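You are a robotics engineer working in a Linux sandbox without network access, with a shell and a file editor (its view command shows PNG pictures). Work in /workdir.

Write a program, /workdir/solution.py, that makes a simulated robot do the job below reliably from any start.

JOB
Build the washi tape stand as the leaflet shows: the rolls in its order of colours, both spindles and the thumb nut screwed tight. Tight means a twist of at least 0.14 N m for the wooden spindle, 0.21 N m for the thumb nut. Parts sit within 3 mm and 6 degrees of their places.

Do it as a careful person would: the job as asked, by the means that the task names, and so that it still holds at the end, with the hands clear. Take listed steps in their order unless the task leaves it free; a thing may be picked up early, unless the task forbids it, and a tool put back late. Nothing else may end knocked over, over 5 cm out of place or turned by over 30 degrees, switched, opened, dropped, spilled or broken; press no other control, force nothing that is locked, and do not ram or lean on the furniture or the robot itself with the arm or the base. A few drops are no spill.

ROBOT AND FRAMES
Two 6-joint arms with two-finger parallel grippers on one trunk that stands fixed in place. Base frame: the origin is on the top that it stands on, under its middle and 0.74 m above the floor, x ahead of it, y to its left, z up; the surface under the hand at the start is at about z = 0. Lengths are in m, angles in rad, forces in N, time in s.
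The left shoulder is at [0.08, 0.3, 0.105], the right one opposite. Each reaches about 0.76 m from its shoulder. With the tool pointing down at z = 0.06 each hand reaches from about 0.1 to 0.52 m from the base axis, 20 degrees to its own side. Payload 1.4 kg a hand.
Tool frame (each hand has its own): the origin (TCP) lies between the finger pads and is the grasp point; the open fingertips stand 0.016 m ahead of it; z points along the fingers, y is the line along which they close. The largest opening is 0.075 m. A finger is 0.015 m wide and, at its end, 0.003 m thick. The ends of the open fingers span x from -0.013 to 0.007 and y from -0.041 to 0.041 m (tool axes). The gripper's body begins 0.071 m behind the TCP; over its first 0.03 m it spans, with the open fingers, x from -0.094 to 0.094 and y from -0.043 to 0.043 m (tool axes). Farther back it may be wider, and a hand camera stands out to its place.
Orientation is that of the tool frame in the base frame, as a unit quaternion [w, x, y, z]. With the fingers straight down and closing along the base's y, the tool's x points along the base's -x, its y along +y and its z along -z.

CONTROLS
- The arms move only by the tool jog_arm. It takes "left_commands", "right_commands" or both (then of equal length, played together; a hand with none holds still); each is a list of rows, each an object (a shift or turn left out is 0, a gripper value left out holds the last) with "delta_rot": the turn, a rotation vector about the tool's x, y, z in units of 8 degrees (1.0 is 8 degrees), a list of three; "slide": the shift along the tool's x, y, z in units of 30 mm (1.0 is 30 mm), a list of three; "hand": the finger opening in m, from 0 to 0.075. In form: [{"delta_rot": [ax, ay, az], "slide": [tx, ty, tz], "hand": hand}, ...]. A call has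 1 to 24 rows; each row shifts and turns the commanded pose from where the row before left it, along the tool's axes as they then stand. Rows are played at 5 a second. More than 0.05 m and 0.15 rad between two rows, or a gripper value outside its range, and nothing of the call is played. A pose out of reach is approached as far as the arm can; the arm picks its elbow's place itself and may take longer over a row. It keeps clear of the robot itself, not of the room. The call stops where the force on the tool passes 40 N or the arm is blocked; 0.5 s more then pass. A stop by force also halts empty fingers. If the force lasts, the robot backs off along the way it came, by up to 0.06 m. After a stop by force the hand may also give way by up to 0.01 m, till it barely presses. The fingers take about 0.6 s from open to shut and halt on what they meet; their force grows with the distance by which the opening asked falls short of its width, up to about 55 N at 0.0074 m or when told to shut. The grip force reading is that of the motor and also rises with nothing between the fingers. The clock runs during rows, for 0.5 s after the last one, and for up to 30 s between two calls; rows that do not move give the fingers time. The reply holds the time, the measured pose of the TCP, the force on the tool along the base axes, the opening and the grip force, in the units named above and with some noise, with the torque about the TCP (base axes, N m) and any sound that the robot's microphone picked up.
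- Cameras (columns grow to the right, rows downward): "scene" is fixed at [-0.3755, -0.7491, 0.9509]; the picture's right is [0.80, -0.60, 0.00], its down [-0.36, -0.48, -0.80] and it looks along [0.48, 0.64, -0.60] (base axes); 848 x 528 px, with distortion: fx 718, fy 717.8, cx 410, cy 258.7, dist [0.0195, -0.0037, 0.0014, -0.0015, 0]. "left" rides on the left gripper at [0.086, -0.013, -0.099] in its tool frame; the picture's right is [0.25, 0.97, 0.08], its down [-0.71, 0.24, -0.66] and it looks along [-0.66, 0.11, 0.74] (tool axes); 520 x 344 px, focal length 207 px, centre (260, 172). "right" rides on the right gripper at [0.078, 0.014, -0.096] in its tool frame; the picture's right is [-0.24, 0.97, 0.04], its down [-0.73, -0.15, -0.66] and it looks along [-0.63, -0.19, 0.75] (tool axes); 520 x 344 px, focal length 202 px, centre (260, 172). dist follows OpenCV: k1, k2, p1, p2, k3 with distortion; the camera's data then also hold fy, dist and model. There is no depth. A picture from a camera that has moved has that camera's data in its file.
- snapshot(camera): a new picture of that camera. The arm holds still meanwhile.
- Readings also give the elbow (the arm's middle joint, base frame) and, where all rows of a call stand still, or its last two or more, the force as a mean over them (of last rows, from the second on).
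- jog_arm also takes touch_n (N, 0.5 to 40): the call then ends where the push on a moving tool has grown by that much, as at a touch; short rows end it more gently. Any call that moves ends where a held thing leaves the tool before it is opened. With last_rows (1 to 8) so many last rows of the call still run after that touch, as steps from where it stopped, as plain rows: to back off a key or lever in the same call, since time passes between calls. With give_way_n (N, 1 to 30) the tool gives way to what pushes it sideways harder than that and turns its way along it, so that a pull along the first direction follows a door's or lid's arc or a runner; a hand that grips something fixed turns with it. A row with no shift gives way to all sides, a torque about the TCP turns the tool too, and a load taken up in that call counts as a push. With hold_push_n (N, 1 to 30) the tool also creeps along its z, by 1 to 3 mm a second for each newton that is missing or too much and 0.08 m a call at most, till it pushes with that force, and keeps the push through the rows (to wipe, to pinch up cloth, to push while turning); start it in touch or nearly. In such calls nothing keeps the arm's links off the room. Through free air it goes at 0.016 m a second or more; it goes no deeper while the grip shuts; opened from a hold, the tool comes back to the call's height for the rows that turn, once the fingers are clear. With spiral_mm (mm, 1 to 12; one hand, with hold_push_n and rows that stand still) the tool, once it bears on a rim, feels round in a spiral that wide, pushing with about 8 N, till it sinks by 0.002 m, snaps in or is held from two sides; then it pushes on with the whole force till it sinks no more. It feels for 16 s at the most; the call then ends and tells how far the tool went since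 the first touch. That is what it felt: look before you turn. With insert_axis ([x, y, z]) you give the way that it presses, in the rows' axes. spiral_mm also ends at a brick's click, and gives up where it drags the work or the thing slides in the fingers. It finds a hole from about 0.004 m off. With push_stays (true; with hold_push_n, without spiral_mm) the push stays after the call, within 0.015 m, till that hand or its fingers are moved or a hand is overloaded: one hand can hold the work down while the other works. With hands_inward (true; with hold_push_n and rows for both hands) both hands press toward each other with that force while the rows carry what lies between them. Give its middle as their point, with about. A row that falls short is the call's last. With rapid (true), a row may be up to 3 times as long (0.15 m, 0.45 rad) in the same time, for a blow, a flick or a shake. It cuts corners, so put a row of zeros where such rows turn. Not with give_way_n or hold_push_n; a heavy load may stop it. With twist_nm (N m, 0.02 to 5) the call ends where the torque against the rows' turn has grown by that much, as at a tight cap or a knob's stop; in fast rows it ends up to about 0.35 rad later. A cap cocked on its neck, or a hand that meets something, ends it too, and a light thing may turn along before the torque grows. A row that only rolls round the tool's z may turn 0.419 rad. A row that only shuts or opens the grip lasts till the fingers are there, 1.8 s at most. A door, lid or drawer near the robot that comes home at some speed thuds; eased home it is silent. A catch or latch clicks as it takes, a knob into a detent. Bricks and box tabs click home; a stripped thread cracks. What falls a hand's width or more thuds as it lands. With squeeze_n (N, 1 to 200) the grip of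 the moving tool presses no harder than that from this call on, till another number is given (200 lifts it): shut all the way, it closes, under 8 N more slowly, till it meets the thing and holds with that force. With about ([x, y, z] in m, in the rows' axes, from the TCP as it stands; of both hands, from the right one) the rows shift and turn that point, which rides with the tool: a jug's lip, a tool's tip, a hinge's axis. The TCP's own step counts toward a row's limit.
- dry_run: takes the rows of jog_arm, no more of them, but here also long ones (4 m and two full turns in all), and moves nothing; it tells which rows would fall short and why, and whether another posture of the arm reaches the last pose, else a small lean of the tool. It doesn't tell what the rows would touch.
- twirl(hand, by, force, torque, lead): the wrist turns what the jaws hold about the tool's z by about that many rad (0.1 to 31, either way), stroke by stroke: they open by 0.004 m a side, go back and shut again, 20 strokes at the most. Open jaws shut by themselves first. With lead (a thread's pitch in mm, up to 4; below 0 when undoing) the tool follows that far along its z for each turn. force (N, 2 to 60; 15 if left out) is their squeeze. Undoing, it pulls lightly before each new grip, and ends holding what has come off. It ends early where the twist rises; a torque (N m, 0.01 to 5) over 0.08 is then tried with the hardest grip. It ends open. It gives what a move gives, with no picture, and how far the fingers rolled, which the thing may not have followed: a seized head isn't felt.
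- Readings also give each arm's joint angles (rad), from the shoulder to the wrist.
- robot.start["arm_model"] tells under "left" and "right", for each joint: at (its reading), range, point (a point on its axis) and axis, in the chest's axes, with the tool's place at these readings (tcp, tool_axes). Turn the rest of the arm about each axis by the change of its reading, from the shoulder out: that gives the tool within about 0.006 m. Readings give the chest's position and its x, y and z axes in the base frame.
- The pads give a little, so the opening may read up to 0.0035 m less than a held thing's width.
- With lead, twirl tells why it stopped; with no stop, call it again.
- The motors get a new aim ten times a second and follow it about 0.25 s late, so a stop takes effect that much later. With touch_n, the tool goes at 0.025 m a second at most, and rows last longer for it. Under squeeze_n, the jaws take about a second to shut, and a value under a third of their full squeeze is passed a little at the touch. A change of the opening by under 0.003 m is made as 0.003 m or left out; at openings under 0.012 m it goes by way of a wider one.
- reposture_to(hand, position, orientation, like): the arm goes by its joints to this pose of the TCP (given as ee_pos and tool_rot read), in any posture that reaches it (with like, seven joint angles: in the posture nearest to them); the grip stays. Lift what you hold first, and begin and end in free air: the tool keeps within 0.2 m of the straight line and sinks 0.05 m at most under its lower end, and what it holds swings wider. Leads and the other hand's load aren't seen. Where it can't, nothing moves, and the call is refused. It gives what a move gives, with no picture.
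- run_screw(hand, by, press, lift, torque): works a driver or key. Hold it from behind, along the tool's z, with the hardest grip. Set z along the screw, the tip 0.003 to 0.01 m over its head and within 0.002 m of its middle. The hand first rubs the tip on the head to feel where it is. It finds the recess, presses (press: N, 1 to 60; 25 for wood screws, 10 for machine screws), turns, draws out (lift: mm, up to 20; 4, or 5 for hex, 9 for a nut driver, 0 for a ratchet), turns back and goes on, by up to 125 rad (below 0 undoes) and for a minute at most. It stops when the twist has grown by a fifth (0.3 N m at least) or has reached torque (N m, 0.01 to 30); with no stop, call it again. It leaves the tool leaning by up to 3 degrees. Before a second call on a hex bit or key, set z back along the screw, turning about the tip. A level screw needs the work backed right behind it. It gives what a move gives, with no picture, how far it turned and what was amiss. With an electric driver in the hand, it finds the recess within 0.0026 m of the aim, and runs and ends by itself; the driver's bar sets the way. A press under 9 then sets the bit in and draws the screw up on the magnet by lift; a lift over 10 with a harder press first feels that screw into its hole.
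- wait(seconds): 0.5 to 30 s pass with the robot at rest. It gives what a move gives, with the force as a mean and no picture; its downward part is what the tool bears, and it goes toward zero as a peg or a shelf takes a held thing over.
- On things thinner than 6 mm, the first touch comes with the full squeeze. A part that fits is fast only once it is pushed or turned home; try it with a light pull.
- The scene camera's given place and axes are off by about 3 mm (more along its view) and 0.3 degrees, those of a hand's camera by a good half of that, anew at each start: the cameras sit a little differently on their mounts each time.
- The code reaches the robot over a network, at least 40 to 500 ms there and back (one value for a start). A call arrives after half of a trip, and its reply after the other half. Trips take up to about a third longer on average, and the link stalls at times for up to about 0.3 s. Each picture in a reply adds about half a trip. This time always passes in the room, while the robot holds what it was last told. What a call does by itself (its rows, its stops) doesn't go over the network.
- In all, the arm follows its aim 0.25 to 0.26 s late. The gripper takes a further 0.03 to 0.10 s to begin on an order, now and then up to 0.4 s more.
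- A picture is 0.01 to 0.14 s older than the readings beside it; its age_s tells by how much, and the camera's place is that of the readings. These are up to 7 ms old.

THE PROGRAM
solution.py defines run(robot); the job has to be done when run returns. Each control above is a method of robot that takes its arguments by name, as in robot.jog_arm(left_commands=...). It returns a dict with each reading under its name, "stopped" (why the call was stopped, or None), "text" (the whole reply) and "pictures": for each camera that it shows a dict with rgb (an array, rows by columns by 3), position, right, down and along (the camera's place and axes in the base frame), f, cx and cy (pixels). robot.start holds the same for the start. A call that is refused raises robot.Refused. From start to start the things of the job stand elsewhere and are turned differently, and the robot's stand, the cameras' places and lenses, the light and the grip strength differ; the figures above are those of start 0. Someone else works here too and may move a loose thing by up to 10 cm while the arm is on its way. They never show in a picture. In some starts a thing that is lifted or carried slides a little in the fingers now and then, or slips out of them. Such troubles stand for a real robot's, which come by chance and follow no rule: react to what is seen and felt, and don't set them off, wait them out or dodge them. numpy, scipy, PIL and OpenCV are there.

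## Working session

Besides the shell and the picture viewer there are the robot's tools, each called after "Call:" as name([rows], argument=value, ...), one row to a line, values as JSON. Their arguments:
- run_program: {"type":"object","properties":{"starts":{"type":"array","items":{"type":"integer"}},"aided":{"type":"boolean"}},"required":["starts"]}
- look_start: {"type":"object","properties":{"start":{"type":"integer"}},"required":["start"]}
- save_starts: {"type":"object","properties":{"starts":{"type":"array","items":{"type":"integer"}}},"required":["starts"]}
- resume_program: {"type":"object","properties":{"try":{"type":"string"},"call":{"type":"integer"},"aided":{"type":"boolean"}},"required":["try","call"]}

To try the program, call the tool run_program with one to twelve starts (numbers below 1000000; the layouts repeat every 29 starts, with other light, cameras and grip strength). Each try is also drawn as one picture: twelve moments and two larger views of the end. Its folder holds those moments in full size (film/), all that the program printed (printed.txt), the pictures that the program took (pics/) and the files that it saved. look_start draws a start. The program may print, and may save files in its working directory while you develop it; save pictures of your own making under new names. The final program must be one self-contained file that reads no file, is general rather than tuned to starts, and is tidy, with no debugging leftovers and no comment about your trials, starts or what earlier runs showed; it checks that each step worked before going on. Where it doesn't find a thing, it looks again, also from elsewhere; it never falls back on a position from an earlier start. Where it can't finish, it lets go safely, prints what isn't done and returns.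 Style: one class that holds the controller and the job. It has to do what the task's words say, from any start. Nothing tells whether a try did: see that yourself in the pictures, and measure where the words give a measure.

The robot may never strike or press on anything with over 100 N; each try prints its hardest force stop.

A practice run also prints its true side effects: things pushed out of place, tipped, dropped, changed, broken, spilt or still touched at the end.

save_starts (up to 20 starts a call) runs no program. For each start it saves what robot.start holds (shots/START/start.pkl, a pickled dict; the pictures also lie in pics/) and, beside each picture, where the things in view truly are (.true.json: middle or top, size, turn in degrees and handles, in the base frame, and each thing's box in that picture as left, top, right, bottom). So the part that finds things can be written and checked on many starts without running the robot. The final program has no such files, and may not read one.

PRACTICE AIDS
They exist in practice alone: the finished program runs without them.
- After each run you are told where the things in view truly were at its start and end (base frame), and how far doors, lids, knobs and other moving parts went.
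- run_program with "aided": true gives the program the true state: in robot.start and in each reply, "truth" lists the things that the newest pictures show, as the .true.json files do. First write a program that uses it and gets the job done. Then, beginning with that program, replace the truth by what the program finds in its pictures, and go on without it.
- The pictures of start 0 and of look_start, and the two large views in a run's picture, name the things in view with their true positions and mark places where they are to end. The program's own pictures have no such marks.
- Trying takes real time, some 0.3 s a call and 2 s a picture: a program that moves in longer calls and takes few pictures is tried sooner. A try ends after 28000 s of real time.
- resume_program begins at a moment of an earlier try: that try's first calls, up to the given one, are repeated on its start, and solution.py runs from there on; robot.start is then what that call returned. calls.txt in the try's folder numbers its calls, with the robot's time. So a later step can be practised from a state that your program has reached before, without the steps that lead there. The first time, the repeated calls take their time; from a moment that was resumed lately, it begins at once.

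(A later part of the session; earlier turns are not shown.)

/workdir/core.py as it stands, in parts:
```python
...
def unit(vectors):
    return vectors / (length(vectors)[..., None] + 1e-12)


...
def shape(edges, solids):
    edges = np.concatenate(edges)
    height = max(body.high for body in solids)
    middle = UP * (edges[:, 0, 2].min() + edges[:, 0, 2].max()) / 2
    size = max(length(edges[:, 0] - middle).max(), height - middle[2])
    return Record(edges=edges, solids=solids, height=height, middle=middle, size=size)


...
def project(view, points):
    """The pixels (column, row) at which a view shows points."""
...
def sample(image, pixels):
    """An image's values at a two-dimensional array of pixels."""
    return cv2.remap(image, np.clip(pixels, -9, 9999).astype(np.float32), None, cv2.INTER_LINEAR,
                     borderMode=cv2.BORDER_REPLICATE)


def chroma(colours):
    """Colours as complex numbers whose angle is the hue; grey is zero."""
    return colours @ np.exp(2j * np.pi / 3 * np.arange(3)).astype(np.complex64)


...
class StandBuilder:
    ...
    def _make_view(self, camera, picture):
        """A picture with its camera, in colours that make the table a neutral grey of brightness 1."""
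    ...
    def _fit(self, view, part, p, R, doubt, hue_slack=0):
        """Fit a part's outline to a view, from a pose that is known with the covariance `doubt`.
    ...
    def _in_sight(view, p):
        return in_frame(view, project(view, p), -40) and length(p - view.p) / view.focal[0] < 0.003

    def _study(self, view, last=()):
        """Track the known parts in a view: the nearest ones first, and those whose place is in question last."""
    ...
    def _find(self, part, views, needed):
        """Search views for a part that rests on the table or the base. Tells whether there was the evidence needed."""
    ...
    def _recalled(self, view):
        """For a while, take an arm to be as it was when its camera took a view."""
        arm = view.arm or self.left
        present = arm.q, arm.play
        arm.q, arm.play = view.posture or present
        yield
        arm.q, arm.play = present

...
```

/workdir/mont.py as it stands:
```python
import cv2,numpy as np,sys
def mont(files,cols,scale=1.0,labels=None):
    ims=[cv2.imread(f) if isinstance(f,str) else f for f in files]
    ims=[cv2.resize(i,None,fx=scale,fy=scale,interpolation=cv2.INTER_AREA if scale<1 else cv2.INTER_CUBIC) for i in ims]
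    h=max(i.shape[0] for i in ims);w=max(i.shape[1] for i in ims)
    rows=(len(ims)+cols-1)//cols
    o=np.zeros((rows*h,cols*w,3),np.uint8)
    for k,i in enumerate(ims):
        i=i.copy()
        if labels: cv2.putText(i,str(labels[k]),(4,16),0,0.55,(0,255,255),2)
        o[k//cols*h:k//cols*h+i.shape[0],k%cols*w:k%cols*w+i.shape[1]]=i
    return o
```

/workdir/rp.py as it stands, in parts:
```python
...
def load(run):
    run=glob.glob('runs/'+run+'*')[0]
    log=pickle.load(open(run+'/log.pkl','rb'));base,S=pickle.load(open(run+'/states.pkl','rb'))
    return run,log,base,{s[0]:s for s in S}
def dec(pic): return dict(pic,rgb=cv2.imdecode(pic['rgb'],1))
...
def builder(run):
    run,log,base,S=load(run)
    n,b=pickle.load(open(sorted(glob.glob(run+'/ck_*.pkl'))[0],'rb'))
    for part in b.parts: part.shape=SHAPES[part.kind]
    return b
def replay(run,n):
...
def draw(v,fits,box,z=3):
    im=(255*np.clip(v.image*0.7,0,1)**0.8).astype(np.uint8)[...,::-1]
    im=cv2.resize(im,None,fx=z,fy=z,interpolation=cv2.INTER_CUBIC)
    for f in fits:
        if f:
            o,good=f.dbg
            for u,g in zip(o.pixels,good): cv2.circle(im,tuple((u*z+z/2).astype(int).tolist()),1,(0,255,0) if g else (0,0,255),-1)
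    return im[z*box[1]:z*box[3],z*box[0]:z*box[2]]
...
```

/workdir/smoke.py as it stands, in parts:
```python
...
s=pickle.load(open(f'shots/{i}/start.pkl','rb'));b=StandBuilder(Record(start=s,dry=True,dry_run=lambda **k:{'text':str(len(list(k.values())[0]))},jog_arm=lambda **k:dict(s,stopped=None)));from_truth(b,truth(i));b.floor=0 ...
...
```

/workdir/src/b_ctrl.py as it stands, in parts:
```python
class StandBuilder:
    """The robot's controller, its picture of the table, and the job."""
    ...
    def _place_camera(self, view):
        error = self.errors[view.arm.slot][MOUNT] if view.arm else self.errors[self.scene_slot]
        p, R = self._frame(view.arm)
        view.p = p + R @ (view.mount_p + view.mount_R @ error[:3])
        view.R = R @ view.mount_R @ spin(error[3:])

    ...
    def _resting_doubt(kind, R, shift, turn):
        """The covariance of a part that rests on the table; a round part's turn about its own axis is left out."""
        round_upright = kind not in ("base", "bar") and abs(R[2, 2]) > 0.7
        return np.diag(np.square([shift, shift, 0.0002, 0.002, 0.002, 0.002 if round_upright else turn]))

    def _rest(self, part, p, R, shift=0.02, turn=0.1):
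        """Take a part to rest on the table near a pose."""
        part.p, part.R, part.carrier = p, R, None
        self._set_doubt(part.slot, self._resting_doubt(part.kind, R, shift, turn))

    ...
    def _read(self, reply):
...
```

```bash
cd /workdir && cat src/g_carry.py src/h_mount.py
```

```text
    # ---------------------------------------------------------------- fetching parts

    def _free_poses(self, part):
        """Some poses on bare table where a part could be put down to be taken again."""
        points = TABLE[45:115:4, ::4].reshape(-1, 3)
        edge = cv2.distanceTransform(np.uint8(self.bare), cv2.DIST_L2, 5)[45:115:4, ::4].ravel() * CELL
        reach = np.max([length((points - arm.origin)[:, :2]) for arm in self.arms.values()], 0)
        merit = np.minimum(np.minimum(self._room(points, part), edge), 0.08) - 0.15 * np.maximum(reach - 0.4, 0)
        spots = []
        for k in np.argsort(-merit)[:200]:
            if len(spots) < 10 and all(length(points[k] - spot) > 0.05 for spot in spots):
                spots.append(points[k])
        ways = [(np.eye(3), part.shape.middle[2])]
        if part.kind == "bar" or part.R[2, 2] < 0.7:
            ways += [self._ways_to_rest(part, direction)[-1] for direction in np.arange(0.5, 6.28, np.pi / 3)]
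        for spot in spots:
            for R, height in ways:
                p = spot + height * UP - R @ part.shape.middle
                shadow = (p + part.shape.edges[::7, 0] @ R.T) * [1, 1, 0]
                if self._is_bare(shadow + 0.012 * unit(shadow - spot)).all() and self._room(shadow, part).min() > 0.015:
                    yield p, R

    def _plan(self, part):
        """Choose the arm and the grasp for a part, and where to put it down if no one grasp can take it to its seat."""
        shifts = GRIPS[part.kind].shifts
        arms, holds = list(self.arms.values()), self._holds(part, shifts)
        off_centre = 20 * np.repeat(np.abs(shifts), len(TILTS))
        grasps = [self._reaches(arm, part, holds, part.p, part.R, (0, 0.035)) for arm in arms]
        here = np.array([reach.cost.min(1) for reach in grasps])
        there = np.where(off_centre, np.inf, [self._seat_reaches(arm, part, holds).cost.min(1) for arm in arms])
        stops, onward = [None], [there]
        if self.setbacks or (here + there).min() > there.min() + 2:
            stops += self._free_poses(part)
            via = np.array([[self._reaches(arm, part, holds, *stop, (0, 0.035)).cost.min(1) for arm in arms]
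                            for stop in stops[1:]]).reshape(-1, *there.shape) + off_centre
            for _ in range(2):
                onward = [there, *(via + 1.2 + (via + np.min(onward, 0)).min((1, 2), keepdims=True))]
        total = np.array([reach.cost for reach in grasps]) + np.min(onward, 0)[..., None]
        for best in np.argsort(total, None)[:min(np.isfinite(total).sum(), 30)]:
            a, hold, turn = np.unravel_index(best, total.shape)
            stop = stops[np.array(onward)[:, a, hold].argmin()]
            self.say('plan', part.name, arms[a].name, 'cost', total[a, hold, turn], here.min(), there.min(), 'tilt', np.degrees(TILTS[hold % len(TILTS)]), shifts[hold // len(TILTS)], 'via', stop and (stop[0], stop[1][2, 2])) #D
            plan = Record(arm=arms[a], p=grasps[a].p[hold, turn], R=grasps[a].R[hold, turn], stop=stop)
            if self._admits(plan.arm, plan.p, plan.R, part.opening):
                return plan
        raise RuntimeError(f"no grasp takes the {part.name} to its place")

    def _pick(self, arm, part, p, R):
        """Take a part from the table with the tool at a pose."""
        offset, axes = (p - part.p) @ part.R, part.R.T @ R
        self._make_way_for(arm)
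        above = p + self._headroom(arm, p, R, 0.04) * UP
        self._travel(arm, self._joints_for(arm, above, R), part.opening)
        for rise in (0.012, 0.002):
            self.covariance[part.slot, part.slot] += self._resting_doubt(part.kind, part.R, 0.002, 0.03)
            if self._is_gone(part, self._look(arm, part)):
                raise RuntimeError(f"the {part.name} is not where it was")
            self._glide(arm, part.p + part.R @ offset + rise * UP, part.R @ axes)
        self._settle(arm, part.p + part.R @ offset, (0.0007, 0.0005, 0.0007))
        self._seize(arm, part)
        arm.held = part
        self._hand_over(part, arm)
        self._add_doubt(part, [0.0005, 0.005, 0.0005, 0.05, 0.01, 0.05])
        self._centre_in_jaws(part)
        self.say('seized', arm.gap * 1e3, part.p * 1e3, arm.force) #D
        self._rise(arm, 0.035)

    def _check_hold(self, arm, least=0.002):
        """Make sure that the jaws still have their part, and see how it sits in them."""
        part = arm.held
        if not self._feels(arm, part):
            raise RuntimeError(f"the {part.name} has slipped out")
        for slide in (least, 0.006, 0.012):
            ways = np.c_[twists(PINCH, np.eye(3), part.p) * [0.3 * slide, 0.0002, 0.3 * slide, 0.002, 15 * slide, 0.002],
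                         np.r_[slide * UP @ self._tool(arm)[1], 0, 0, 0]]
            self.covariance[part.slot, part.slot] += ways @ ways.T
            scores = self._look(arm, part)
            if scores.get(part.name, 1) >= MATCH:
                break
        return scores

    def _set_down(self, arm, p, R):
        """Put the held part on the table at a pose."""
        part = arm.held
        reach = self._reaches(arm, part, None, p, R, (0.002, 0.025))
        if np.isinf(reach.cost.min()):
            raise RuntimeError(f"the {part.name} cannot be put down there")
        like = reach.R[0, reach.cost.argmin()]
        self._travel(arm, self._joints_for(arm, *self._tool_for(arm, p + 0.025 * UP, R, like)))
        self._check_hold(arm)
        self._glide(arm, *self._tool_for(arm, p + 0.005 * UP, R, like))
        self._glide(arm, *self._tool_for(arm, p - 0.002 * UP, R, like), free=False)
        self._let_go(arm)
        self.say('set down', part.p * 1e3, part.R[:, 2], arm.force) #D
        self._rest(part, np.r_[part.p[:2], p[2]], R, 0.002, 0.03)
        self._rise(arm, 0.04)

    def _put_aside(self, arm):
        """Leave the held part at a free place, letting go of it as low as the hand can get."""
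        part = arm.held
        for height in (0, 0.004, 0.01, 0.02):
            for p, R in self._free_poses(part):
                with suppress(RuntimeError):
                    self._set_down(arm, p + height * UP, R)
                if not arm.held or not self._feels(arm, part):
                    return

    def _fetch(self, part):
        """Get a part into a hand that can take it to its seat, and give that arm."""
        for _ in range(4):
            plan = self._plan(part)
            self._pick(plan.arm, part, plan.p, plan.R)
            if plan.stop is None:
                return plan.arm
            self._set_down(plan.arm, *plan.stop)
            self._find_missing(part)
        raise RuntimeError(f"the {part.name} gets no nearer to its place")

    # ---------------------------------------------------------------- mounting parts

    def _over(self, part, height):
        """The pose on the axis of a part's seat at a height."""
        return self.base.p + self.base.R @ [part.seat.x, 0, height], self.base.R

    def _height(self, part):
        return self._frame(part)[0][2]

    def _off_axis(self, part):
        return length(self._frame(part)[0] - self._over(part, self._height(part))[0])

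    def _seat_reaches(self, arm, part, holds, top=None):
        """Like _reaches, for a part on its seat's axis. With a thread, `stroke` tells how far it can then be turned."""
        def down_to(height):
            return self._reaches(arm, part, holds, *self._over(part, height), (0, (top or part.seat.entry + 0.008) - height))

        if part.kind == "roll":
            # A roll slides the last bit by itself; a longer one only where the hand has no room farther down.
            reach = down_to(max(part.seat.z, 0.03))
            reach.cost = np.minimum(reach.cost, down_to(max(part.seat.z, 0.048)).cost + 4)
            return reach
        reach = down_to(part.seat.z + 0.004 * (part.kind == "nut"))
        if part.seat.twist:
            ahead = np.array([np.roll(reach.cost, k, 1) for k in range(17)])
            steps = np.cumprod(np.isfinite(ahead), 0).sum(0) - 1
            reach.stroke = steps * TURN_STEP
            cost = 0.3 * reach.cost + 24 / np.maximum(steps, 1) + 12 * (1 + reach.R[..., 2, 2])
            reach.cost = np.where(steps > 3, cost, np.inf)
        return reach

    def _line_up(self, arm, like, offset):
        """Bring the held part just above the top of what it goes onto. Tells whether the base was there."""
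        part = arm.held
        entry, play = part.seat.entry, part.seat.play
        self._make_way_for(arm)
        self._travel(arm, self._joints_for(arm, *self._tool_for(arm, *self._over(part, entry + 0.014), like)))
        self._add_doubt(self.base, [0.001, 0.001, 0, 0, 0, 0.01])
        if self._is_gone(self.base, self._check_hold(arm), MATCH):
            return False
        p, R = self._over(part, entry + 0.004)
        self._glide(arm, *self._tool_for(arm, p + offset, R, like))
        self._check_hold(arm, 0.0005)
        for _ in range(7):
            point = self._frame(part)[0]
            joints, axes = self._true_arm(arm, arm.q)[2:]
            arc = np.cross(axes[1], point - joints[1])
            target = self._over(part, entry)[0] + offset + 0.003 * arc / arc[2]
            if not self._nudge(arm, point, target - point, (play, 0.001, play)):
                break
        self.say('lined up', _, self.where(part)) #D
        return True

    def _lower(self, arm, depth):
        """Lower the held part by the shoulder alone, so that the other joints keep it lined up."""
        self._nudge(arm, self._frame(arm.held)[0], -depth * UP, (np.inf, 0, np.inf), free=False)
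        self.say('first', self.where(arm.held), arm.force) #D

    def _push(self, arm, depth, radii=(), turn=0.0):
        """Aim the held part, upright, some way below where it is; on the way rub it round in circles, or turn it."""
        point = self._frame(arm.held)[0]
        p, R = self._tool_for(arm, point, self.base.R, self._tool(arm)[1])
        radii = np.r_[np.repeat(radii, 7), 0]
        shifts = radii[:, None] * about("z", 0.9 * np.arange(len(radii)))[..., 0] - depth * UP
        turns = about("z", np.linspace(0, turn, len(radii) + 1)[1:])
        self._trace(arm, point + turns @ (p - point) + shifts, turns @ R, free=False)
        sunk = point[2] - self._height(arm.held)
        self.say('push', depth * 1e3, len(radii), turn, 'sunk', sunk * 1e3, self.where(arm.held), arm.force, arm.twist) #D
        return sunk

    def _slide_on(self, arm):
        """Lower the lined-up part onto its seat, working it past whatever it catches on. Tells whether it got there."""
        part = arm.held
        self._lower(arm, 0.008)
        rubs = 0
        caught = self._height(part) > part.seat.entry - 0.0025
        while self._height(part) > part.seat.clear:
            if caught:
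                rubs += 1
                if rubs > (2 if self._height(part) > part.seat.entry - 0.004 else 5):
                    return False
                self._push(arm, 0.0025, (0.0015, 0.0025, 0.0035) if rubs % 2 else (0.003, 0.004, 0.005))
            caught = self._push(arm, 0.006) < 0.003
        heights = np.arange(part.seat.z - 0.001, max(self._height(part), part.seat.z), 0.002)
        p, R = self._tool_for(arm, self._frame(part)[0] * [1, 1, 0], self.base.R, self._tool(arm)[1])
        room = self._clearance(arm, self._joints_for(arm, p + np.outer(heights, UP), R), arm.gap, spare=[part])[1]
        lowest = heights[np.argmax(room >= min(0.001, room[-1]))] if part.kind == "roll" else heights[0]
        self._glide(arm, p + lowest * UP, R, free=False, pace=0.008)
        self.say('down', lowest * 1e3, self.where(part), arm.force) #D
        for _ in range(3):
            if self._height(part) > lowest + 0.004:
                self._push(arm, 0.006, (0.002,))
        self._check_hold(arm)
        p, R = self._frame(part)
        highest = p[2] + BAR_HALF[0] * abs(R[2, 0]) * (part.kind == "bar")
        self.say('checked', self.where(part), highest * 1e3) #D
        return highest < lowest + 0.007 and self._off_axis(part) < 0.005

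    def _start_thread(self, arm, stroke):
        """Turn the lined-up part onto its thread. Tells whether it then holds against a light pull."""
        self._lower(arm, 0.007)
        self._push(arm, 0.003, (0.002, 0.004, 0.006, 0.004, 0.002))
        self._push(arm, 0.004, (0.002, 0.002, 0), -stroke)
        return self._is_fast(arm)

    def _is_fast(self, arm, radii=()):
        """Whether the held part withstands a pull that is too light to lift the base."""
        risen = 0.0
        for pull in (0.007, 0.009, 0.011):
            risen -= self._push(arm, -pull, radii)
            if risen > 0.0045 or arm.pull > 4:
                break
        return risen <= 0.0045

    def _leave_on_seat(self, arm):
        part = arm.held
        self._let_go(arm)
        self._seat(part, part.seat.z + THREAD_LENGTH * bool(part.seat.twist))

    def _lift_off(self, arm):
        """Lift the held part clear of its seat by light pulls, or leave it there if it does not come."""
        while arm.held and self._height(arm.held) < arm.held.seat.entry + 0.005:
            if self._is_fast(arm) and self._is_fast(arm, (0.002,)):
                self._leave_on_seat(arm)

    def _put_on(self, part):
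        """Fetch a part and leave it on its seat, or on the first turn of its thread."""
        arm = self._fetch(part)
        for attempt in range(16):
            reach = self._seat_reaches(arm, part, None, part.seat.entry)
            if np.isinf(reach.cost.min()):
                raise RuntimeError(f"the {part.name} sits badly in the jaws")
            best = 0, reach.cost.argmin()
            offset = 0.001 * np.sqrt(max(attempt - 1, 0)) * about("z", 2.4 * attempt)[:, 0]
            if not self._line_up(arm, reach.R[best], offset):
                self._rise(arm, max(ABOVE_ALL - self._height(part), 0.005))
                self._find_again(self.base)
            elif self._start_thread(arm, reach.stroke[best]) if part.seat.twist else self._slide_on(arm):
                self._leave_on_seat(arm)
            else:
                self._lift_off(arm)
            if not arm.held:
                return
        raise RuntimeError(f"the {part.name} does not go on")

    def _plan_strokes(self, part):
        """Choose the arm, the grasp and the angle of the strokes with which a part is screwed down."""
        holds = self._holds(part)
        reaches = [(arm, self._seat_reaches(arm, part, holds, part.seat.z + THREAD_LENGTH)) for arm in self.arms.values()]
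        arm, reach = min(reaches, key=lambda pair: pair[1].cost.min() + 2 * (pair[0] is not self.busy))
        if np.isinf(reach.cost.min()):
            raise RuntimeError(f"no hand can turn the {part.name}")
        best = np.unravel_index(reach.cost.argmin(), reach.cost.shape)
        self.say('screw', arm.name, np.degrees(TILTS[best[0]]), np.degrees(reach.stroke[best])) #D
        return Record(arm=arm, part=part, hold=holds[0][best[0]], R=reach.R[best], angle=reach.stroke[best])

    def _wound(self, stroke):
        """How far through a stroke the hand is."""
        turn = heading(stroke.R[:, 1]) - heading(self._tool(stroke.arm)[1][:, 1])
        return stroke.angle / 2 + wrap(turn - stroke.angle / 2)

    def _stroke_pose(self, stroke, angle):
        R = about("z", -angle) @ stroke.R
        return self._frame(stroke.part)[0] - R @ stroke.hold, R

    def _wind(self, stroke, end, step=0.27, sink=0.0, **options):
        """Swing the hand round a part's axis up to an angle of its stroke."""
        start = self._wound(stroke)
        p, R = self._stroke_pose(stroke, np.linspace(start, end, int(abs(end - start) / step) + 2)[1:])
        self._trace(stroke.arm, p - sink * UP, R, rapid=step > 0.14, free=not sink, **options)

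    def _tighten(self, stroke):
        """Lean on a snug part with the hardest grip. Tells whether it bears well over the twist that counts as tight.

        The twist is read with the joints' friction and some noise in it, hence the margins.
        """
        arm, needed, twists = stroke.arm, stroke.part.seat.twist, []
        self._wind(stroke, stroke.angle / 2 - 0.3)
        self._seize(arm, stroke.part, 200)
        for angle in stroke.angle / 2 + np.linspace(-0.25, 0.3, 10):
            self._wind(stroke, angle, 0.1, 0.002)
            twists.append(arm.twist)
            if twists[-1] > needed + 0.24 or sum(twists[-3:]) / 3 > needed + 0.15:
                self.say('tightened', np.array(twists)) #D
                return True
        self.say('not tightened', np.array(twists)) #D
        return False

    def _screw_down(self, part):
        """Turn a started part stroke by stroke until it is tight."""
        stroke = self._plan_strokes(part)
        arm = stroke.arm
        self._make_way_for(arm)
        angle = self._wound(stroke)
        if length(self._tool(arm)[0] - self._stroke_pose(stroke, angle)[0]) > 0.012 or not -0.4 < angle < stroke.angle + 0.4:
            q = self._joints_for(arm, *self._stroke_pose(stroke, stroke.angle / 2))
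            self._travel(arm, self._raised(arm, q, 0.03), part.opening)
            self._look(arm, part)
            self._glide(arm, *self._stroke_pose(stroke, stroke.angle / 2))
        for _ in range(int(2 * np.pi * (THREAD_LENGTH / THREAD_PITCH + 5) / stroke.angle)):
            self._wind(stroke, 0)
            self._add_doubt(part, [0, 0, 0.0004, 0, 0, 0])
            self._look(arm, part)
            self._settle(arm, self._stroke_pose(stroke, self._wound(stroke))[0], (0.003, 0.002, 0.003))
            nearly_down = part.p[2] < part.seat.z + 0.002
            self._seize(arm, part, 28)
            try:
                self._wind(stroke, stroke.angle, 0.13 if nearly_down else 0.27, 0.001, twist_nm=0.18)
                snug = arm.twist > 0.17
            except RuntimeError as e: #D
                self.say('stop', str(e)[26:120]) #D
                snug = True #D
            except RuntimeError:
                snug = True
            part.p[2] = max(part.p[2] - THREAD_PITCH * self._wound(stroke) / (2 * np.pi), part.seat.z)
            self.say('stroke', _, self._wound(stroke), 'z', part.p[2] * 1e3, 'twist', arm.twist, arm.force, self.true(part)) #D
            self._grip(arm, part.opening)
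            if snug:
                tight = self._tighten(stroke)
                self._grip(arm, part.opening)
                self._add_doubt(self.base, [0.002, 0.002, 0, 0, 0, 0.03])
                if tight and part.p[2] < part.seat.z + 0.003:
                    return
        raise RuntimeError(f"the {part.name} does not get tight")

    # ---------------------------------------------------------------- the job

    def _mount(self, part):
        """Do one step of the leaflet, from whatever state the part is in."""
        self._find_missing(part)
        if part.carrier is not self.base:
            self._put_on(part)
        if part.seat.twist:
            self._screw_down(part)
        arm = self.busy
        self._withdraw(arm)
        if self._is_gone(part, self._look(arm, part)) and part.misses:
            raise RuntimeError(f"the {part.name} is not on its seat")
        self.say('MOUNTED', part.name, part.p * 1e3, self.true(part), self.true(self.base)) #D

    def _recover(self, part):
        """After a setback, get the hands empty and clear, and mark the part to be looked for again."""
        arm = part.carrier if self._is_arm(part.carrier) else self.busy
        if arm.held and self._feels(arm, part):
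            self._make_way_for(arm)
            if self.base.p is not None and self._off_axis(part) < 0.02:
                self._lift_off(arm)
        if arm.held and self._feels(arm, part):
            self._put_aside(arm)
        part.misses = 2
        if arm.held:
            self._let_go(arm)
        else:
            self._grip(arm, max(min(arm.gap, FULL_OPENING), part.opening))
        self._withdraw(arm)

    def _do_step(self, part):
        """Mount a part, and try anew after each of the first few setbacks."""
        self.setbacks, self.false_alarms = 0, set()
        self.checkpoint(part.name) #D
        while True:
            try:
                if self.setbacks:
                    self._recover(part)
                return self._mount(part)
            except (RuntimeError, ValueError, self.robot.Refused):
                self.setback() #D
                self.setbacks += 1
                if self.setbacks > 7:
                    raise

    def _stand_down(self):
        """Leave both hands empty and clear of the work."""
        for arm in self.arms.values():
            for _ in range(3):
                with suppress(RuntimeError, ValueError, self.robot.Refused):
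                    if arm.held or (self.to_do and arm is self.busy):
                        self._recover(self.to_do[0])
                    self._park(arm)
                    break

    def build(self):
        """Do the whole job, and say what is left undone if it cannot be finished."""
        try:
            self._survey()
            while self.to_do:
                self._do_step(self.to_do[0])
                del self.to_do[0]
            print("The stand is built.")
        except Exception as trouble:
            self.setback() #D
            print(f"Gave up: {trouble}. Not mounted, or not tight: {', '.join(part.name for part in self.to_do)}.")
        self._stand_down()


def run(robot):
    StandBuilder(robot).build()
```

```bash
cd /workdir && cat rp.py dev.py full.py sh.py; ls runs | tail -20; ls runs/032*207*; cat runs/032*207*/printed.txt | tail -20
```

```text
"""replay of logged looks"""
import glob,functools
from dev import *
from mont import mont
@functools.lru_cache(3)
def load(run):
    run=glob.glob('runs/'+run+'*')[0]
    log=pickle.load(open(run+'/log.pkl','rb'));base,S=pickle.load(open(run+'/states.pkl','rb'))
    return run,log,base,{s[0]:s for s in S}
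def dec(pic): return dict(pic,rgb=cv2.imdecode(pic['rgb'],1))
@functools.lru_cache(3)
def builder(run):
    run,log,base,S=load(run)
    n,b=pickle.load(open(sorted(glob.glob(run+'/ck_*.pkl'))[0],'rb'))
    for part in b.parts: part.shape=SHAPES[part.kind]
    return b
def replay(run,n):
    b=builder(run);run,log,base,S=load(run)
    _,p,R,gap,poses,seen,sc=S[n]
    k=n-base
    while 'left_ee_pos' not in log[k][2]: k-=1
    b._read(log[k][2])
    (cam,pic),=log[n-base][2]['pictures'].items()
    for part in b.parts:
        part.carrier=None;part.p,part.R=poses.get(part.name,(None,np.eye(3)))
    v=b._make_view(cam,dec(pic));v.p,v.R=p,R
    return b,v,sc
def draw(v,fits,box,z=3):
    im=(255*np.clip(v.image*0.7,0,1)**0.8).astype(np.uint8)[...,::-1]
    im=cv2.resize(im,None,fx=z,fy=z,interpolation=cv2.INTER_CUBIC)
    for f in fits:
        if f:
            o,good=f.dbg
            for u,g in zip(o.pixels,good): cv2.circle(im,tuple((u*z+z/2).astype(int).tolist()),1,(0,255,0) if g else (0,0,255),-1)
    return im[z*box[1]:z*box[3],z*box[0]:z*box[2]]
if __name__=='__main__':
    ims=[];names=[]
    for item in sys.argv[1].split():
        run,n,key=item.split(':');b,v,sc=replay(run,int(n))
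        P=[p for p in b.parts if key in p.name]
        fits=[b._fit(v,p,p.p,p.R,np.diag([.001,.001,.001,.02,.02,.02])**2) for p in P]
        c=np.clip(project(v,P[0].p+P[0].R@P[0].shape.middle).astype(int),65,[455,279]).tolist()
        ims.append(draw(v,fits,[c[0]-65,c[1]-65,c[0]+65,c[1]+65]));names.append(n+' '+' '.join('%.2f'%f.score for f in fits if f))
    cv2.imwrite('tmp/m1.jpg',mont(ims,min(4,len(ims)),1,names))
"""Development harness: logging proxy, checkpoints."""
import sys,pickle,time,os,traceback
sys.path.insert(0,'/workdir')
from core import *
import core
np.set_printoptions(precision=2,suppress=True,linewidth=220)
def packed(r): return dict(r,pictures={c:dict(p,rgb=cv2.imencode('.png',p['rgb'])[1]) for c,p in r.get('pictures',{}).items()})
class Proxy:
    dry=False
    def __init__(s,robot):
        s._r=robot;s.start=dict(robot.start);s.Refused=robot.Refused
        s.log=[('start',{},packed(s.start))];s.last=s.start;s.truth=s.start.get('truth');s.base=0
    def __getattr__(s,name):
        def f(**k):
            r=getattr(s._r,name)(**k);s.log.append((name,k,packed(r)))
            if 'time' in r: s.last=r
            if r.get('truth'): s.truth=r['truth']
            extra=[x for x in r.get('text','').split('\n') if x and not x.startswith(('left','right','chest','time','stops so'))]
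            if name!='snapshot' and 'torque grew' not in r.get('text','') and any(w in ' '.join(extra) for w in('hear','sound','thud','crack','click','stop','short')): print('TEXT',s.n,extra)
            return r
        return f
    @property
    def n(s): return s.base+len(s.log)-1
def fmt(x):
    if isinstance(x,(float,np.floating)): return '%.2f'%x
    if isinstance(x,np.ndarray): return '['+' '.join(('%.1f' if np.abs(x).max()>1.001 else '%.2f')%v for v in x.ravel())+']'
    if isinstance(x,(tuple,list)): return '('+' '.join(fmt(v) for v in x)+')'
    return str(x)
def say(b,*a): print('#%d %.0fs'%(b.robot.n,b.robot.last['time']),*[fmt(x) for x in a],flush=True)
STATES=[]
def said(b,v,arm):
    h=arm.held;sc=v.scores;v.seen={k:bool(x>=MATCH) for k,x in sc.items()}
    STATES.append((b.robot.n,v.p,v.R,v.gap,{p.name:b._frame(p) for p in b._known_parts()},dict(v.seen),sc))
    b.say(' look',sum(x==True for x in v.seen.values()),'base',sc.get('base'),[(n[:6],sc[n]) for n,x in v.seen.items() if x==False],*(('held',sc.get(h.name),h.p*1e3,h.R[:2,2]*57.3) if h else ()))
def where(b,part,seat=None):
    p,R=b._frame(part);l=(p-b.base.p)@b.base.R
    l[0]-=np.round(l[0]/STUD_OFFSET)*STUD_OFFSET
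    return l*1e3,R[:2,2]*57.3
def true(b,part):
    p,R=b._frame(part);key=part.name.split()[0] if part.kind=='roll' else ''
    L=[t for t in b.robot.truth or [] if key in t['name'] and part.kind in t['name']]
    if not L: return ''
    t=min(L,key=lambda t:length(p[:2]-t['centre'][:2]));return 'T',np.r_[t['centre'][:2],t['foot_top_z'][0]]*1e3,int(t['yaw']),t['tilt']
def checkpoint(b,tag):
    r=b.robot;b.robot=None
    pickle.dump((r.n,b),open(f'ck_{r.n}.pkl','wb'));b.robot=r
    b.say('== STEP',tag)
def setback(b):
    e=sys.exc_info()[1];b.say('SETBACK',repr(e)[:150])
    if type(e) is not RuntimeError: traceback.print_exc(file=sys.stdout)
for f in (say,said,where,true,checkpoint,setback): setattr(StandBuilder,f.__name__,f)
def restore(robot,path):
    n,b=pickle.load(open(path,'rb'));b.robot=robot;robot.base=n
    for part in b.parts: part.shape=SHAPES[part.kind]
    return b
def harness(robot,main):
    so=sys.stdout;sys.stdout=open('out.txt','w',buffering=1)
    r=Proxy(robot)
    try: main(r)
    except Exception:
        traceback.print_exc(file=sys.stdout);print(traceback.format_exc()[-400:],file=so)
    import resource;print('MEM',resource.getrusage(0).ru_maxrss//1024,'CPU',int(time.process_time()))
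    pickle.dump(r.log,open('log.pkl','wb'));pickle.dump((r.base,STATES),open('states.pkl','wb'))
    sys.stdout=so
import sys,glob; sys.path.insert(0,'/workdir')
from dev import *
def main(r): StandBuilder(r).build()
def run(robot): harness(robot,main)
import sys,glob,os
from mont import *
# usage: sh.py run first last cols scale [gamma]
run=glob.glob('runs/'+sys.argv[1]+'*')[0] if not os.path.isdir('runs/'+sys.argv[1]) else 'runs/'+sys.argv[1]
fs=sorted(glob.glob(run+'/pics/*.png'),key=lambda f:int(os.path.basename(f).split('_')[0]))
fs=fs[int(sys.argv[2]):int(sys.argv[3]) or None]
g=float(sys.argv[6]) if len(sys.argv)>6 else 1
ims=[(255*(cv2.resize(cv2.imread(f),(520,344),interpolation=cv2.INTER_AREA)/255.)**g).astype(np.uint8) for f in fs]
cv2.imwrite('tmp/m1.jpg',mont(ims,int(sys.argv[4]),float(sys.argv[5]),[os.path.basename(f)[:-4] for f in fs]))
030_start188
030_start200
030_start201
030_start202
031_start145
031_start149
031_start180
031_start185
031_start188
031_start200
031_start201
031_start202
032_start207
032_start217
032_start222
032_start223
032_start224
032_start225
032_start226
032_start227
calls.txt
film
film.png
log.pkl
out.txt
pics
printed.txt
solution.py
states.pkl
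```

```bash
cd /workdir && cat runs/032_start207/out.txt | cut -c1-200; python3 sh.py 032_start207 0 16 4 0.8; cat runs/032_start207/calls.txt | head -40
```

```text
#28 50s find base 13 2.19 [348.1 173.8 0.0] [0.00 0.00 1.00]
#28 50s find pink roll 13 0.08 [157.7 454.7 0.0] [0.00 0.00 1.00]
#28 50s find keeper bar 13 2.39 [347.2 381.8 0.0] [0.00 -0.00 1.00]
#28 50s find left spindle 13 1.46 [178.9 246.8 14.0] [-0.93 -0.37 -0.00]
#28 50s find right spindle 13 1.31 [204.1 74.3 14.0] [-0.19 0.98 0.00]
#28 50s find brass tube 13 1.91 [216.2 242.2 0.0] [-0.00 0.00 1.00]
#28 50s find thumb nut 13 1.02 [151.7 29.8 -0.0] [0.00 -0.00 1.00]
#55 124s find pink roll 26 -0.65 [161.2 455.5 0.0] [0.00 -0.00 1.00]
#83 176s find pink roll 39 -0.06 [158.6 451.7 0.1] [0.00 0.00 1.00]
#83 176s SETBACK RuntimeError('not found: pink roll')
Gave up: not found: pink roll. Not mounted, or not tight: left spindle, right spindle, brass tube, red roll, teal roll, orange roll, blue roll, yellow roll, purple roll, green roll, pink roll, keeper 
MEM 458 CPU 46
1 3.0 s jog_arm
2 5.7 s jog_arm
3 5.9 s snapshot
4 12.8 s jog_arm
5 13.0 s snapshot
6 15.3 s jog_arm
7 15.5 s snapshot
8 17.2 s jog_arm
9 17.4 s snapshot
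10 22.8 s jog_arm
11 23.0 s snapshot
12 27.1 s jog_arm
13 31.2 s jog_arm
14 31.4 s snapshot
15 35.0 s jog_arm
16 35.2 s snapshot
17 37.0 s jog_arm
18 37.2 s snapshot
19 39.8 s jog_arm
20 40.0 s snapshot
21 42.9 s jog_arm
22 43.0 s snapshot
23 45.3 s jog_arm
24 45.5 s snapshot
25 47.2 s jog_arm
26 47.4 s snapshot
27 49.5 s jog_arm
28 49.6 s snapshot
29 83.0 s jog_arm
30 83.2 s snapshot
31 87.9 s jog_arm
32 88.1 s snapshot
33 89.8 s jog_arm
34 90.0 s snapshot
35 94.6 s jog_arm
36 94.8 s snapshot
37 98.2 s jog_arm
38 98.4 s snapshot
39 102.1 s jog_arm
40 106.3 s jog_arm
```

View /workdir/tmp/m1.jpg

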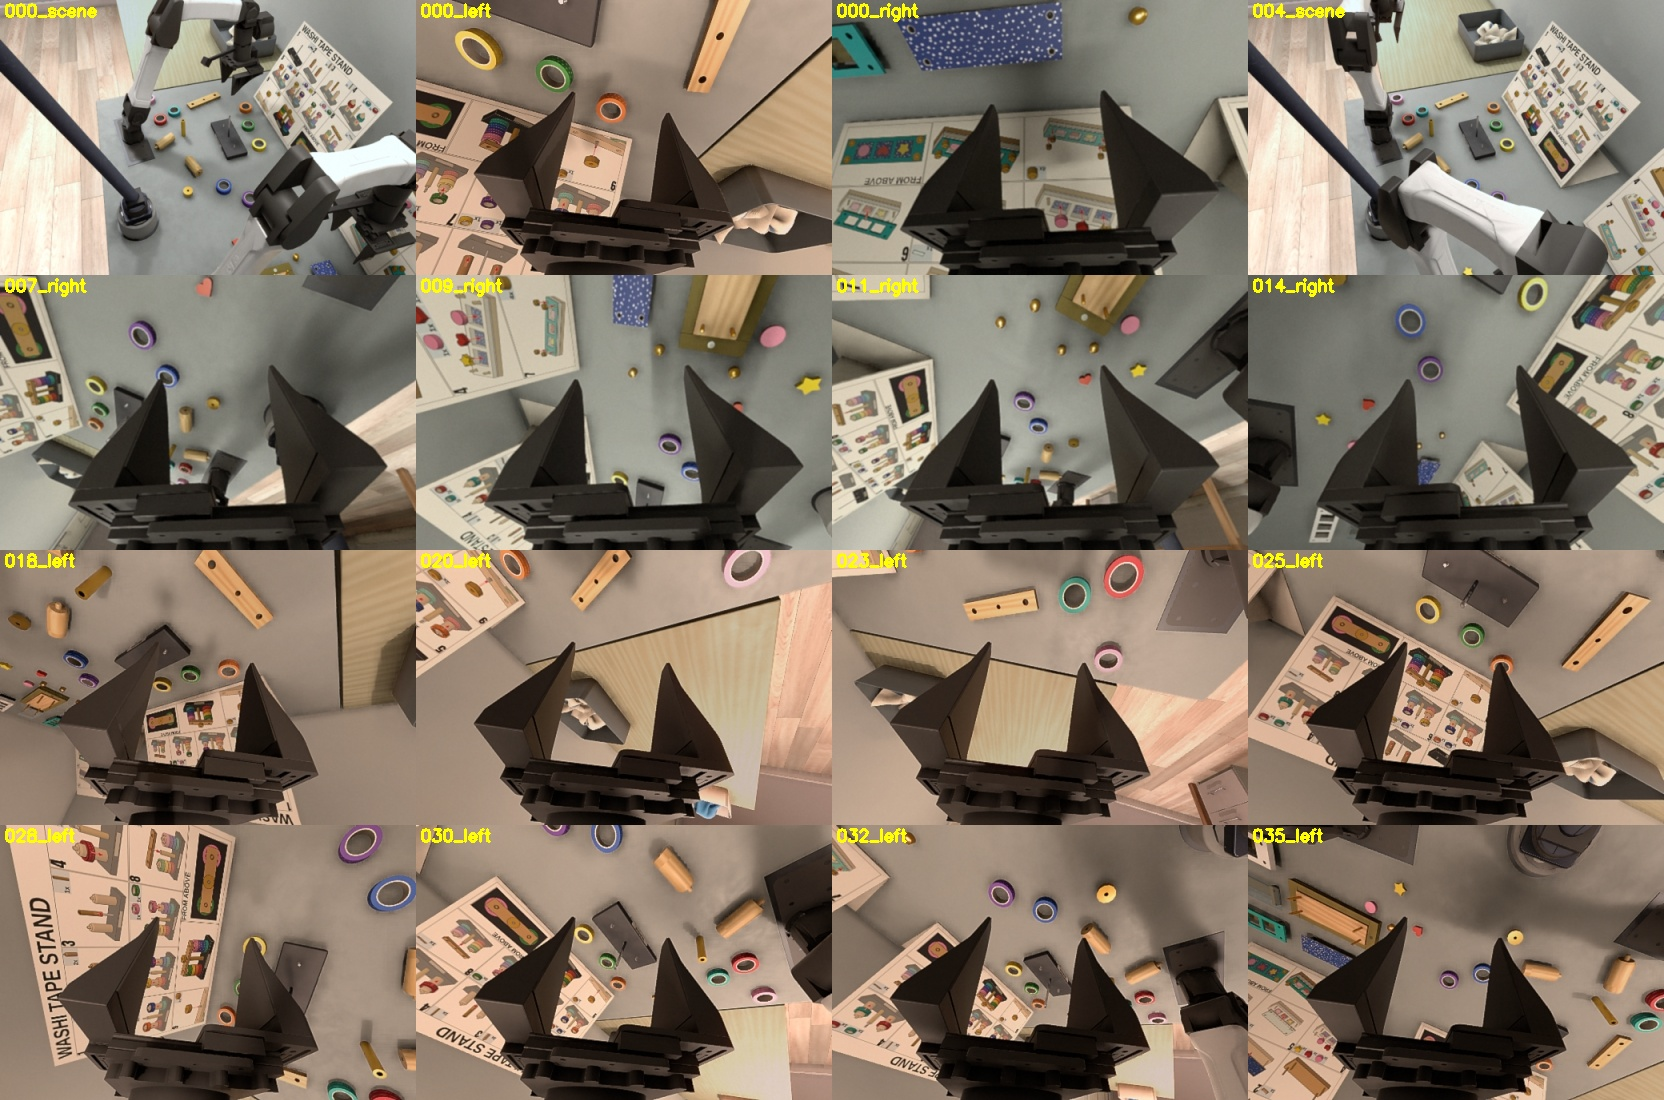

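```bash
cd /workdir && cat smoke.py; cat > rs.py <<'EOF'
"""replay a logged run's survey offline (calls answered from the log)"""
import glob
from dev import *
from rp import dec,draw
from mont import mont
class Fake:
    class Refused(Exception): pass
    truth=None;base=0
    def __init__(s,run):
        s.log=pickle.load(open(glob.glob('runs/'+run+'*')[0]+'/log.pkl','rb'));s.k=0
        s.start=s.un(s.log[0][2]);s.last=s.start
    def un(s,r): return dict(r,pictures={c:dec(p) for c,p in r['pictures'].items()})
    @property
    def n(s): return s.k
def views_of(run,upto=13):
    """yield builder and the views in turn, like _look_everywhere does"""
    r=Fake(run);b=StandBuilder(r)
    def gen():
        while True:
            r.k+=1;name,k,rep=r.log[r.k]
            if name=='snapshot':
                yield b._study(b._make_view(k['camera'],dec(rep['pictures'][k['camera']])))
            elif 'left_ee_pos' in rep: b._read(rep);r.last=rep
    return b,gen()
def survey(run,count=13):
    b,g=views_of(run);views=[]
    for _ in range(count):
        v=next(g);views.append(v)
        for roll in b.rolls:
            if roll.p is None or roll.misses>1: b._find(roll,[v],0.2)
    for v in views:
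        with b._recalled(v): b._place_camera(v)
    return b,views
if __name__=='__main__':
    b,views=survey(sys.argv[1],int(sys.argv[2]))
    part=[p for p in b.parts if sys.argv[3] in p.name][0]
    b._find(part,views,-9)
    ims=[];names=[]
    for i,v in enumerate(views):
        if b._in_sight(v,part.p):
            f=b._fit(v,part,part.p,part.R,b._resting_doubt(part.kind,part.R,0.002,0.04))
            if f:
                o,good=f.dbg
                inside=(o.pixels-1.5*o.normals)[good&o.silhouette]
                col=sample(v.image,inside[None])[0] if len(inside) else np.zeros((1,3),np.float32);gl=sample(v.glare,inside[None])[0] if len(inside) else np.zeros(1)
                t=chroma(col)
                print(i,v.arm and v.arm.name,'score %.2f raw %.2f share %.2f ext %.0f'%(f.score,o.weights@good/o.extent,f.share,f.extent),'unglared %.2f'%(gl<.2).mean(),'hue',np.degrees(np.angle(t.mean()))%360,np.degrees(np.angle(t[gl<.2].mean()))%360 if (gl<.2).any() else None,'sat %.2f'%np.median(np.abs(t)/(col.max(1)+.05)),(f.p-part.p)*1e3)
                c=np.clip(project(v,part.p).astype(int),50,np.array(v.image.shape[1::-1])-50).tolist()
                ims.append(draw(v,[f],[c[0]-50,c[1]-50,c[0]+50,c[1]+50]));names.append('%d %.2f'%(i,f.score))
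    cv2.imwrite('tmp/m1.jpg',mont(ims,6,1,names))
EOF
export OMP_NUM_THREADS=1 OPENBLAS_NUM_THREADS=1; python3 rs.py 032_start207 26 pink
```

```text
import sys;sys.argv=['','[]']
import core;adm=core.StandBuilder._admits
from g9 import *
i=6
s=pickle.load(open(f'shots/{i}/start.pkl','rb'));b=StandBuilder(Record(start=s,dry=True,dry_run=lambda **k:{'text':str(len(list(k.values())[0]))},jog_arm=lambda **k:dict(s,stopped=None)));from_truth(b,truth(i));b.floor=0;b.bare[:]=True;b.wall[:]=.55
StandBuilder.say=lambda b,*a:print(*[fmt(x) for x in a]);StandBuilder._admits=adm;b._make_way_for=lambda a:None
for part in b.to_do[::4]:
    t=time.time();pl=b._plan(part);q=b._joints_for(pl.arm,pl.p+b._headroom(pl.arm,pl.p,pl.R,.04)*UP,pl.R);print(part.name,len(b._route(pl.arm,q,.06)),b._clearance(pl.arm,q[None],.06)[:,0],time.time()-t);b._travel(pl.arm,q,.06)
#55 124s find pink roll 26 -0.64 [159.2 453.9 0.1] [0.00 0.00 1.00]
0 None score 0.00 raw 0.98 share 0.86 ext 42 unglared 1.00 hue 311.12244 311.12244 sat 0.13 [0.9  6.07 0.08]
6 left score 0.00 raw 0.69 share 0.69 ext 68 unglared 0.94 hue 269.06912 269.3942 sat 0.12 [0.56 6.45 0.02]
7 left score 0.00 raw 0.98 share 1.00 ext 74 unglared 1.00 hue 298.39572 298.39572 sat 0.13 [0.64 7.35 0.04]
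10 left score 0.70 raw 0.70 share 1.00 ext 56 unglared 0.53 hue 305.71667 334.0327 sat 0.12 [2.   2.02 0.03]
11 left score 0.80 raw 0.80 share 0.89 ext 37 unglared 0.84 hue 318.0459 327.6837 sat 0.15 [0.23 0.68 0.01]
13 None score 1.00 raw 1.00 share 0.86 ext 42 unglared 1.00 hue 316.27725 316.27725 sat 0.14 [0.98 6.14 0.08]
20 left score 0.65 raw 0.65 share 1.00 ext 81 unglared 0.57 hue 304.76202 326.55716 sat 0.13 [1.53 1.26 0.01]
22 left score 0.00 raw 0.91 share 0.26 ext 14 unglared 1.00 hue 290.02356 290.02356 sat 0.12 [1.56 6.29 0.07]
23 left score 0.00 raw 0.99 share 0.98 ext 85 unglared 1.00 hue 293.5154 293.5154 sat 0.13 [2.04 7.65 0.09]
```

View /workdir/tmp/m1.jpg

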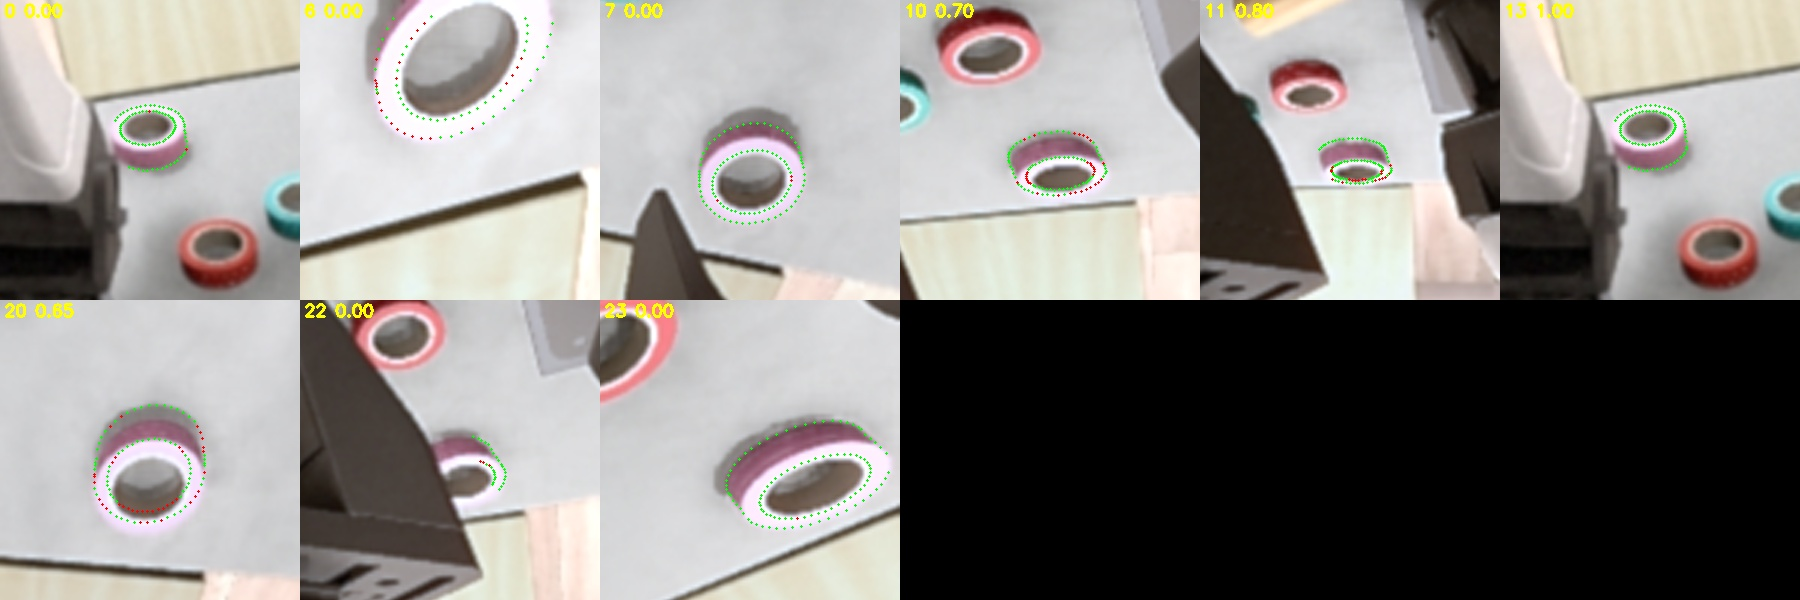

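```bash
cd /workdir && cat > k1.py <<'EOF'
from rs import *
b,views=survey('032_start207',26)
part=b.rolls[-1];b._rest(part,np.array([.160,.4605,0]),np.eye(3))
r=b.robot
pics=[dec(rep['pictures'][k['camera']]) for n,k,rep in r.log if n=='snapshot']
for i in (0,6,7,10,20,23):
    v=views[i];raw=np.float32(pics[i]['rgb'])
    f=b._fit(v,part,part.p,part.R,b._resting_doubt(part.kind,part.R,0.003,0.04))
    a=np.linspace(0,6.28,30);rad=np.c_[np.cos(a),np.sin(a),0*a]
    top=sample(raw,project(v,f.p+rad*.0195+UP*.015)[None])[0]
    core_=sample(raw,project(v,f.p+rad*.0157+UP*.015)[None])[0]
    face=rad@unit((v.p-f.p)*[1,1,0])>.5
    side=sample(raw,project(v,f.p+rad[face]*.022+UP*.007)[None])[0]
    tab=sample(raw,project(v,f.p+rad*.045)[None])[0]
    print(i,'top',np.median(top,0),'core',np.median(core_,0),'side',np.median(side,0),'table',np.median(tab,0),'max',raw.reshape(-1,3).max(0))
EOF
export OMP_NUM_THREADS=1 OPENBLAS_NUM_THREADS=1; python3 k1.py; grep -n "glare" src/*.py
```

```text
0 top [228.22 206.2  228.8 ] core [208.19 193.57 205.84] side [113.92  69.61  82.11] table [182.53 185.79 183.54] max [255. 255. 255.]
6 top [239.73 194.66 201.26] core [241.42 209.79 206.86] side [233.62 185.62 194.5 ] table [200.07 175.28 156.  ] max [255. 228. 220.]
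7 top [230.99 175.83 184.18] core [232.41 200.5  193.51] side [111.27  56.28  63.19] table [187.11 165.   146.59] max [255. 229. 212.]
10 top [233.07 192.73 192.19] core [245.72 198.39 203.47] side [114.58  63.7   67.27] table [205.46 181.24 161.13] max [255. 243. 243.]
20 top [243.77 189.89 199.21] core [245.13 212.32 204.63] side [127.02  65.05  72.18] table [197.75 174.66 155.23] max [255. 248. 228.]
23 top [228.13 180.59 187.46] core [233.68 203.98 198.31] side [102.99  49.    56.41] table [183.7  162.02 144.16] max [255. 223. 209.]
src/c_see.py:27:        view.glare = cv2.GaussianBlur(np.float32(picture["rgb"].max(2) > 244), (0, 0), 0.8)
src/c_see.py:53:        """The picture in three channels: its brightness, how much it has of a colour, and where glare hides that."""
src/c_see.py:57:            view.figures = {colour: np.float32(np.dstack([brightness, tint, view.glare]))}
src/c_see.py:198:        colours = sample(view.image, pixels[None])[sample(view.glare, pixels[None]) < 0.2]
```

```bash
cd /workdir && cat > k2.py <<'EOF'
from rs import *
import rp
out=[]
runs=[d for d in sorted(glob.glob('runs/0[23]*')) if os.path.exists(d+'/states.pkl') and glob.glob(d+'/ck_*.pkl')]
seen={}
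for d in runs:
    if os.path.getsize(d+'/log.pkl')>seen.get(d.split('_')[-1],(0,))[0]: seen[d.split('_')[-1]]=(os.path.getsize(d+'/log.pkl'),d)
runs=sorted(x[1] for x in seen.values())[int(sys.argv[1])::2]
def take(b,v,d,n):
    for part in b.parts:
        if part.p is None or not b._in_sight(v,part.p): continue
        f=b._fit(v,part,part.p,part.R,np.diag([.001,.001,.001,.02,.02,.02])**2)
        if f:
            o,good=f.dbg
            if o.weights@good/o.extent>.7 and (good&o.silhouette).sum()>3:
                inside=(o.pixels-1.5*o.normals)[good&o.silhouette]
                out.append((d,n,part.colour,part.kind,f.share,f.extent,sample(v.image,inside[None])[0],sample(v.glare,inside[None])[0]))
for d in runs:
    run=d[5:]
    try:
        S=rp.load(run)[3];ns=sorted(S)
        for n in ns[::6]:
            b,v,sc=rp.replay(run,n);take(b,v,d,n)
    except Exception as e: print(d,repr(e))
    rp.load.cache_clear();rp.builder.cache_clear()
if sys.argv[1]=='0':
    b,views=survey('032_start207',39)
    b._rest(b.rolls[-1],np.array([.160,.4605,0]),np.eye(3))
    for i,v in enumerate(views): take(b,v,'207',i)
pickle.dump(out,open('tmp/col%s.pkl'%sys.argv[1],'wb'));print(len(runs),len(out))
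EOF
export OMP_NUM_THREADS=1 OPENBLAS_NUM_THREADS=1; (python3 k2.py 0 & python3 k2.py 1; wait) 2>&1 | tail
```

```text
17 2058
18 2448
```

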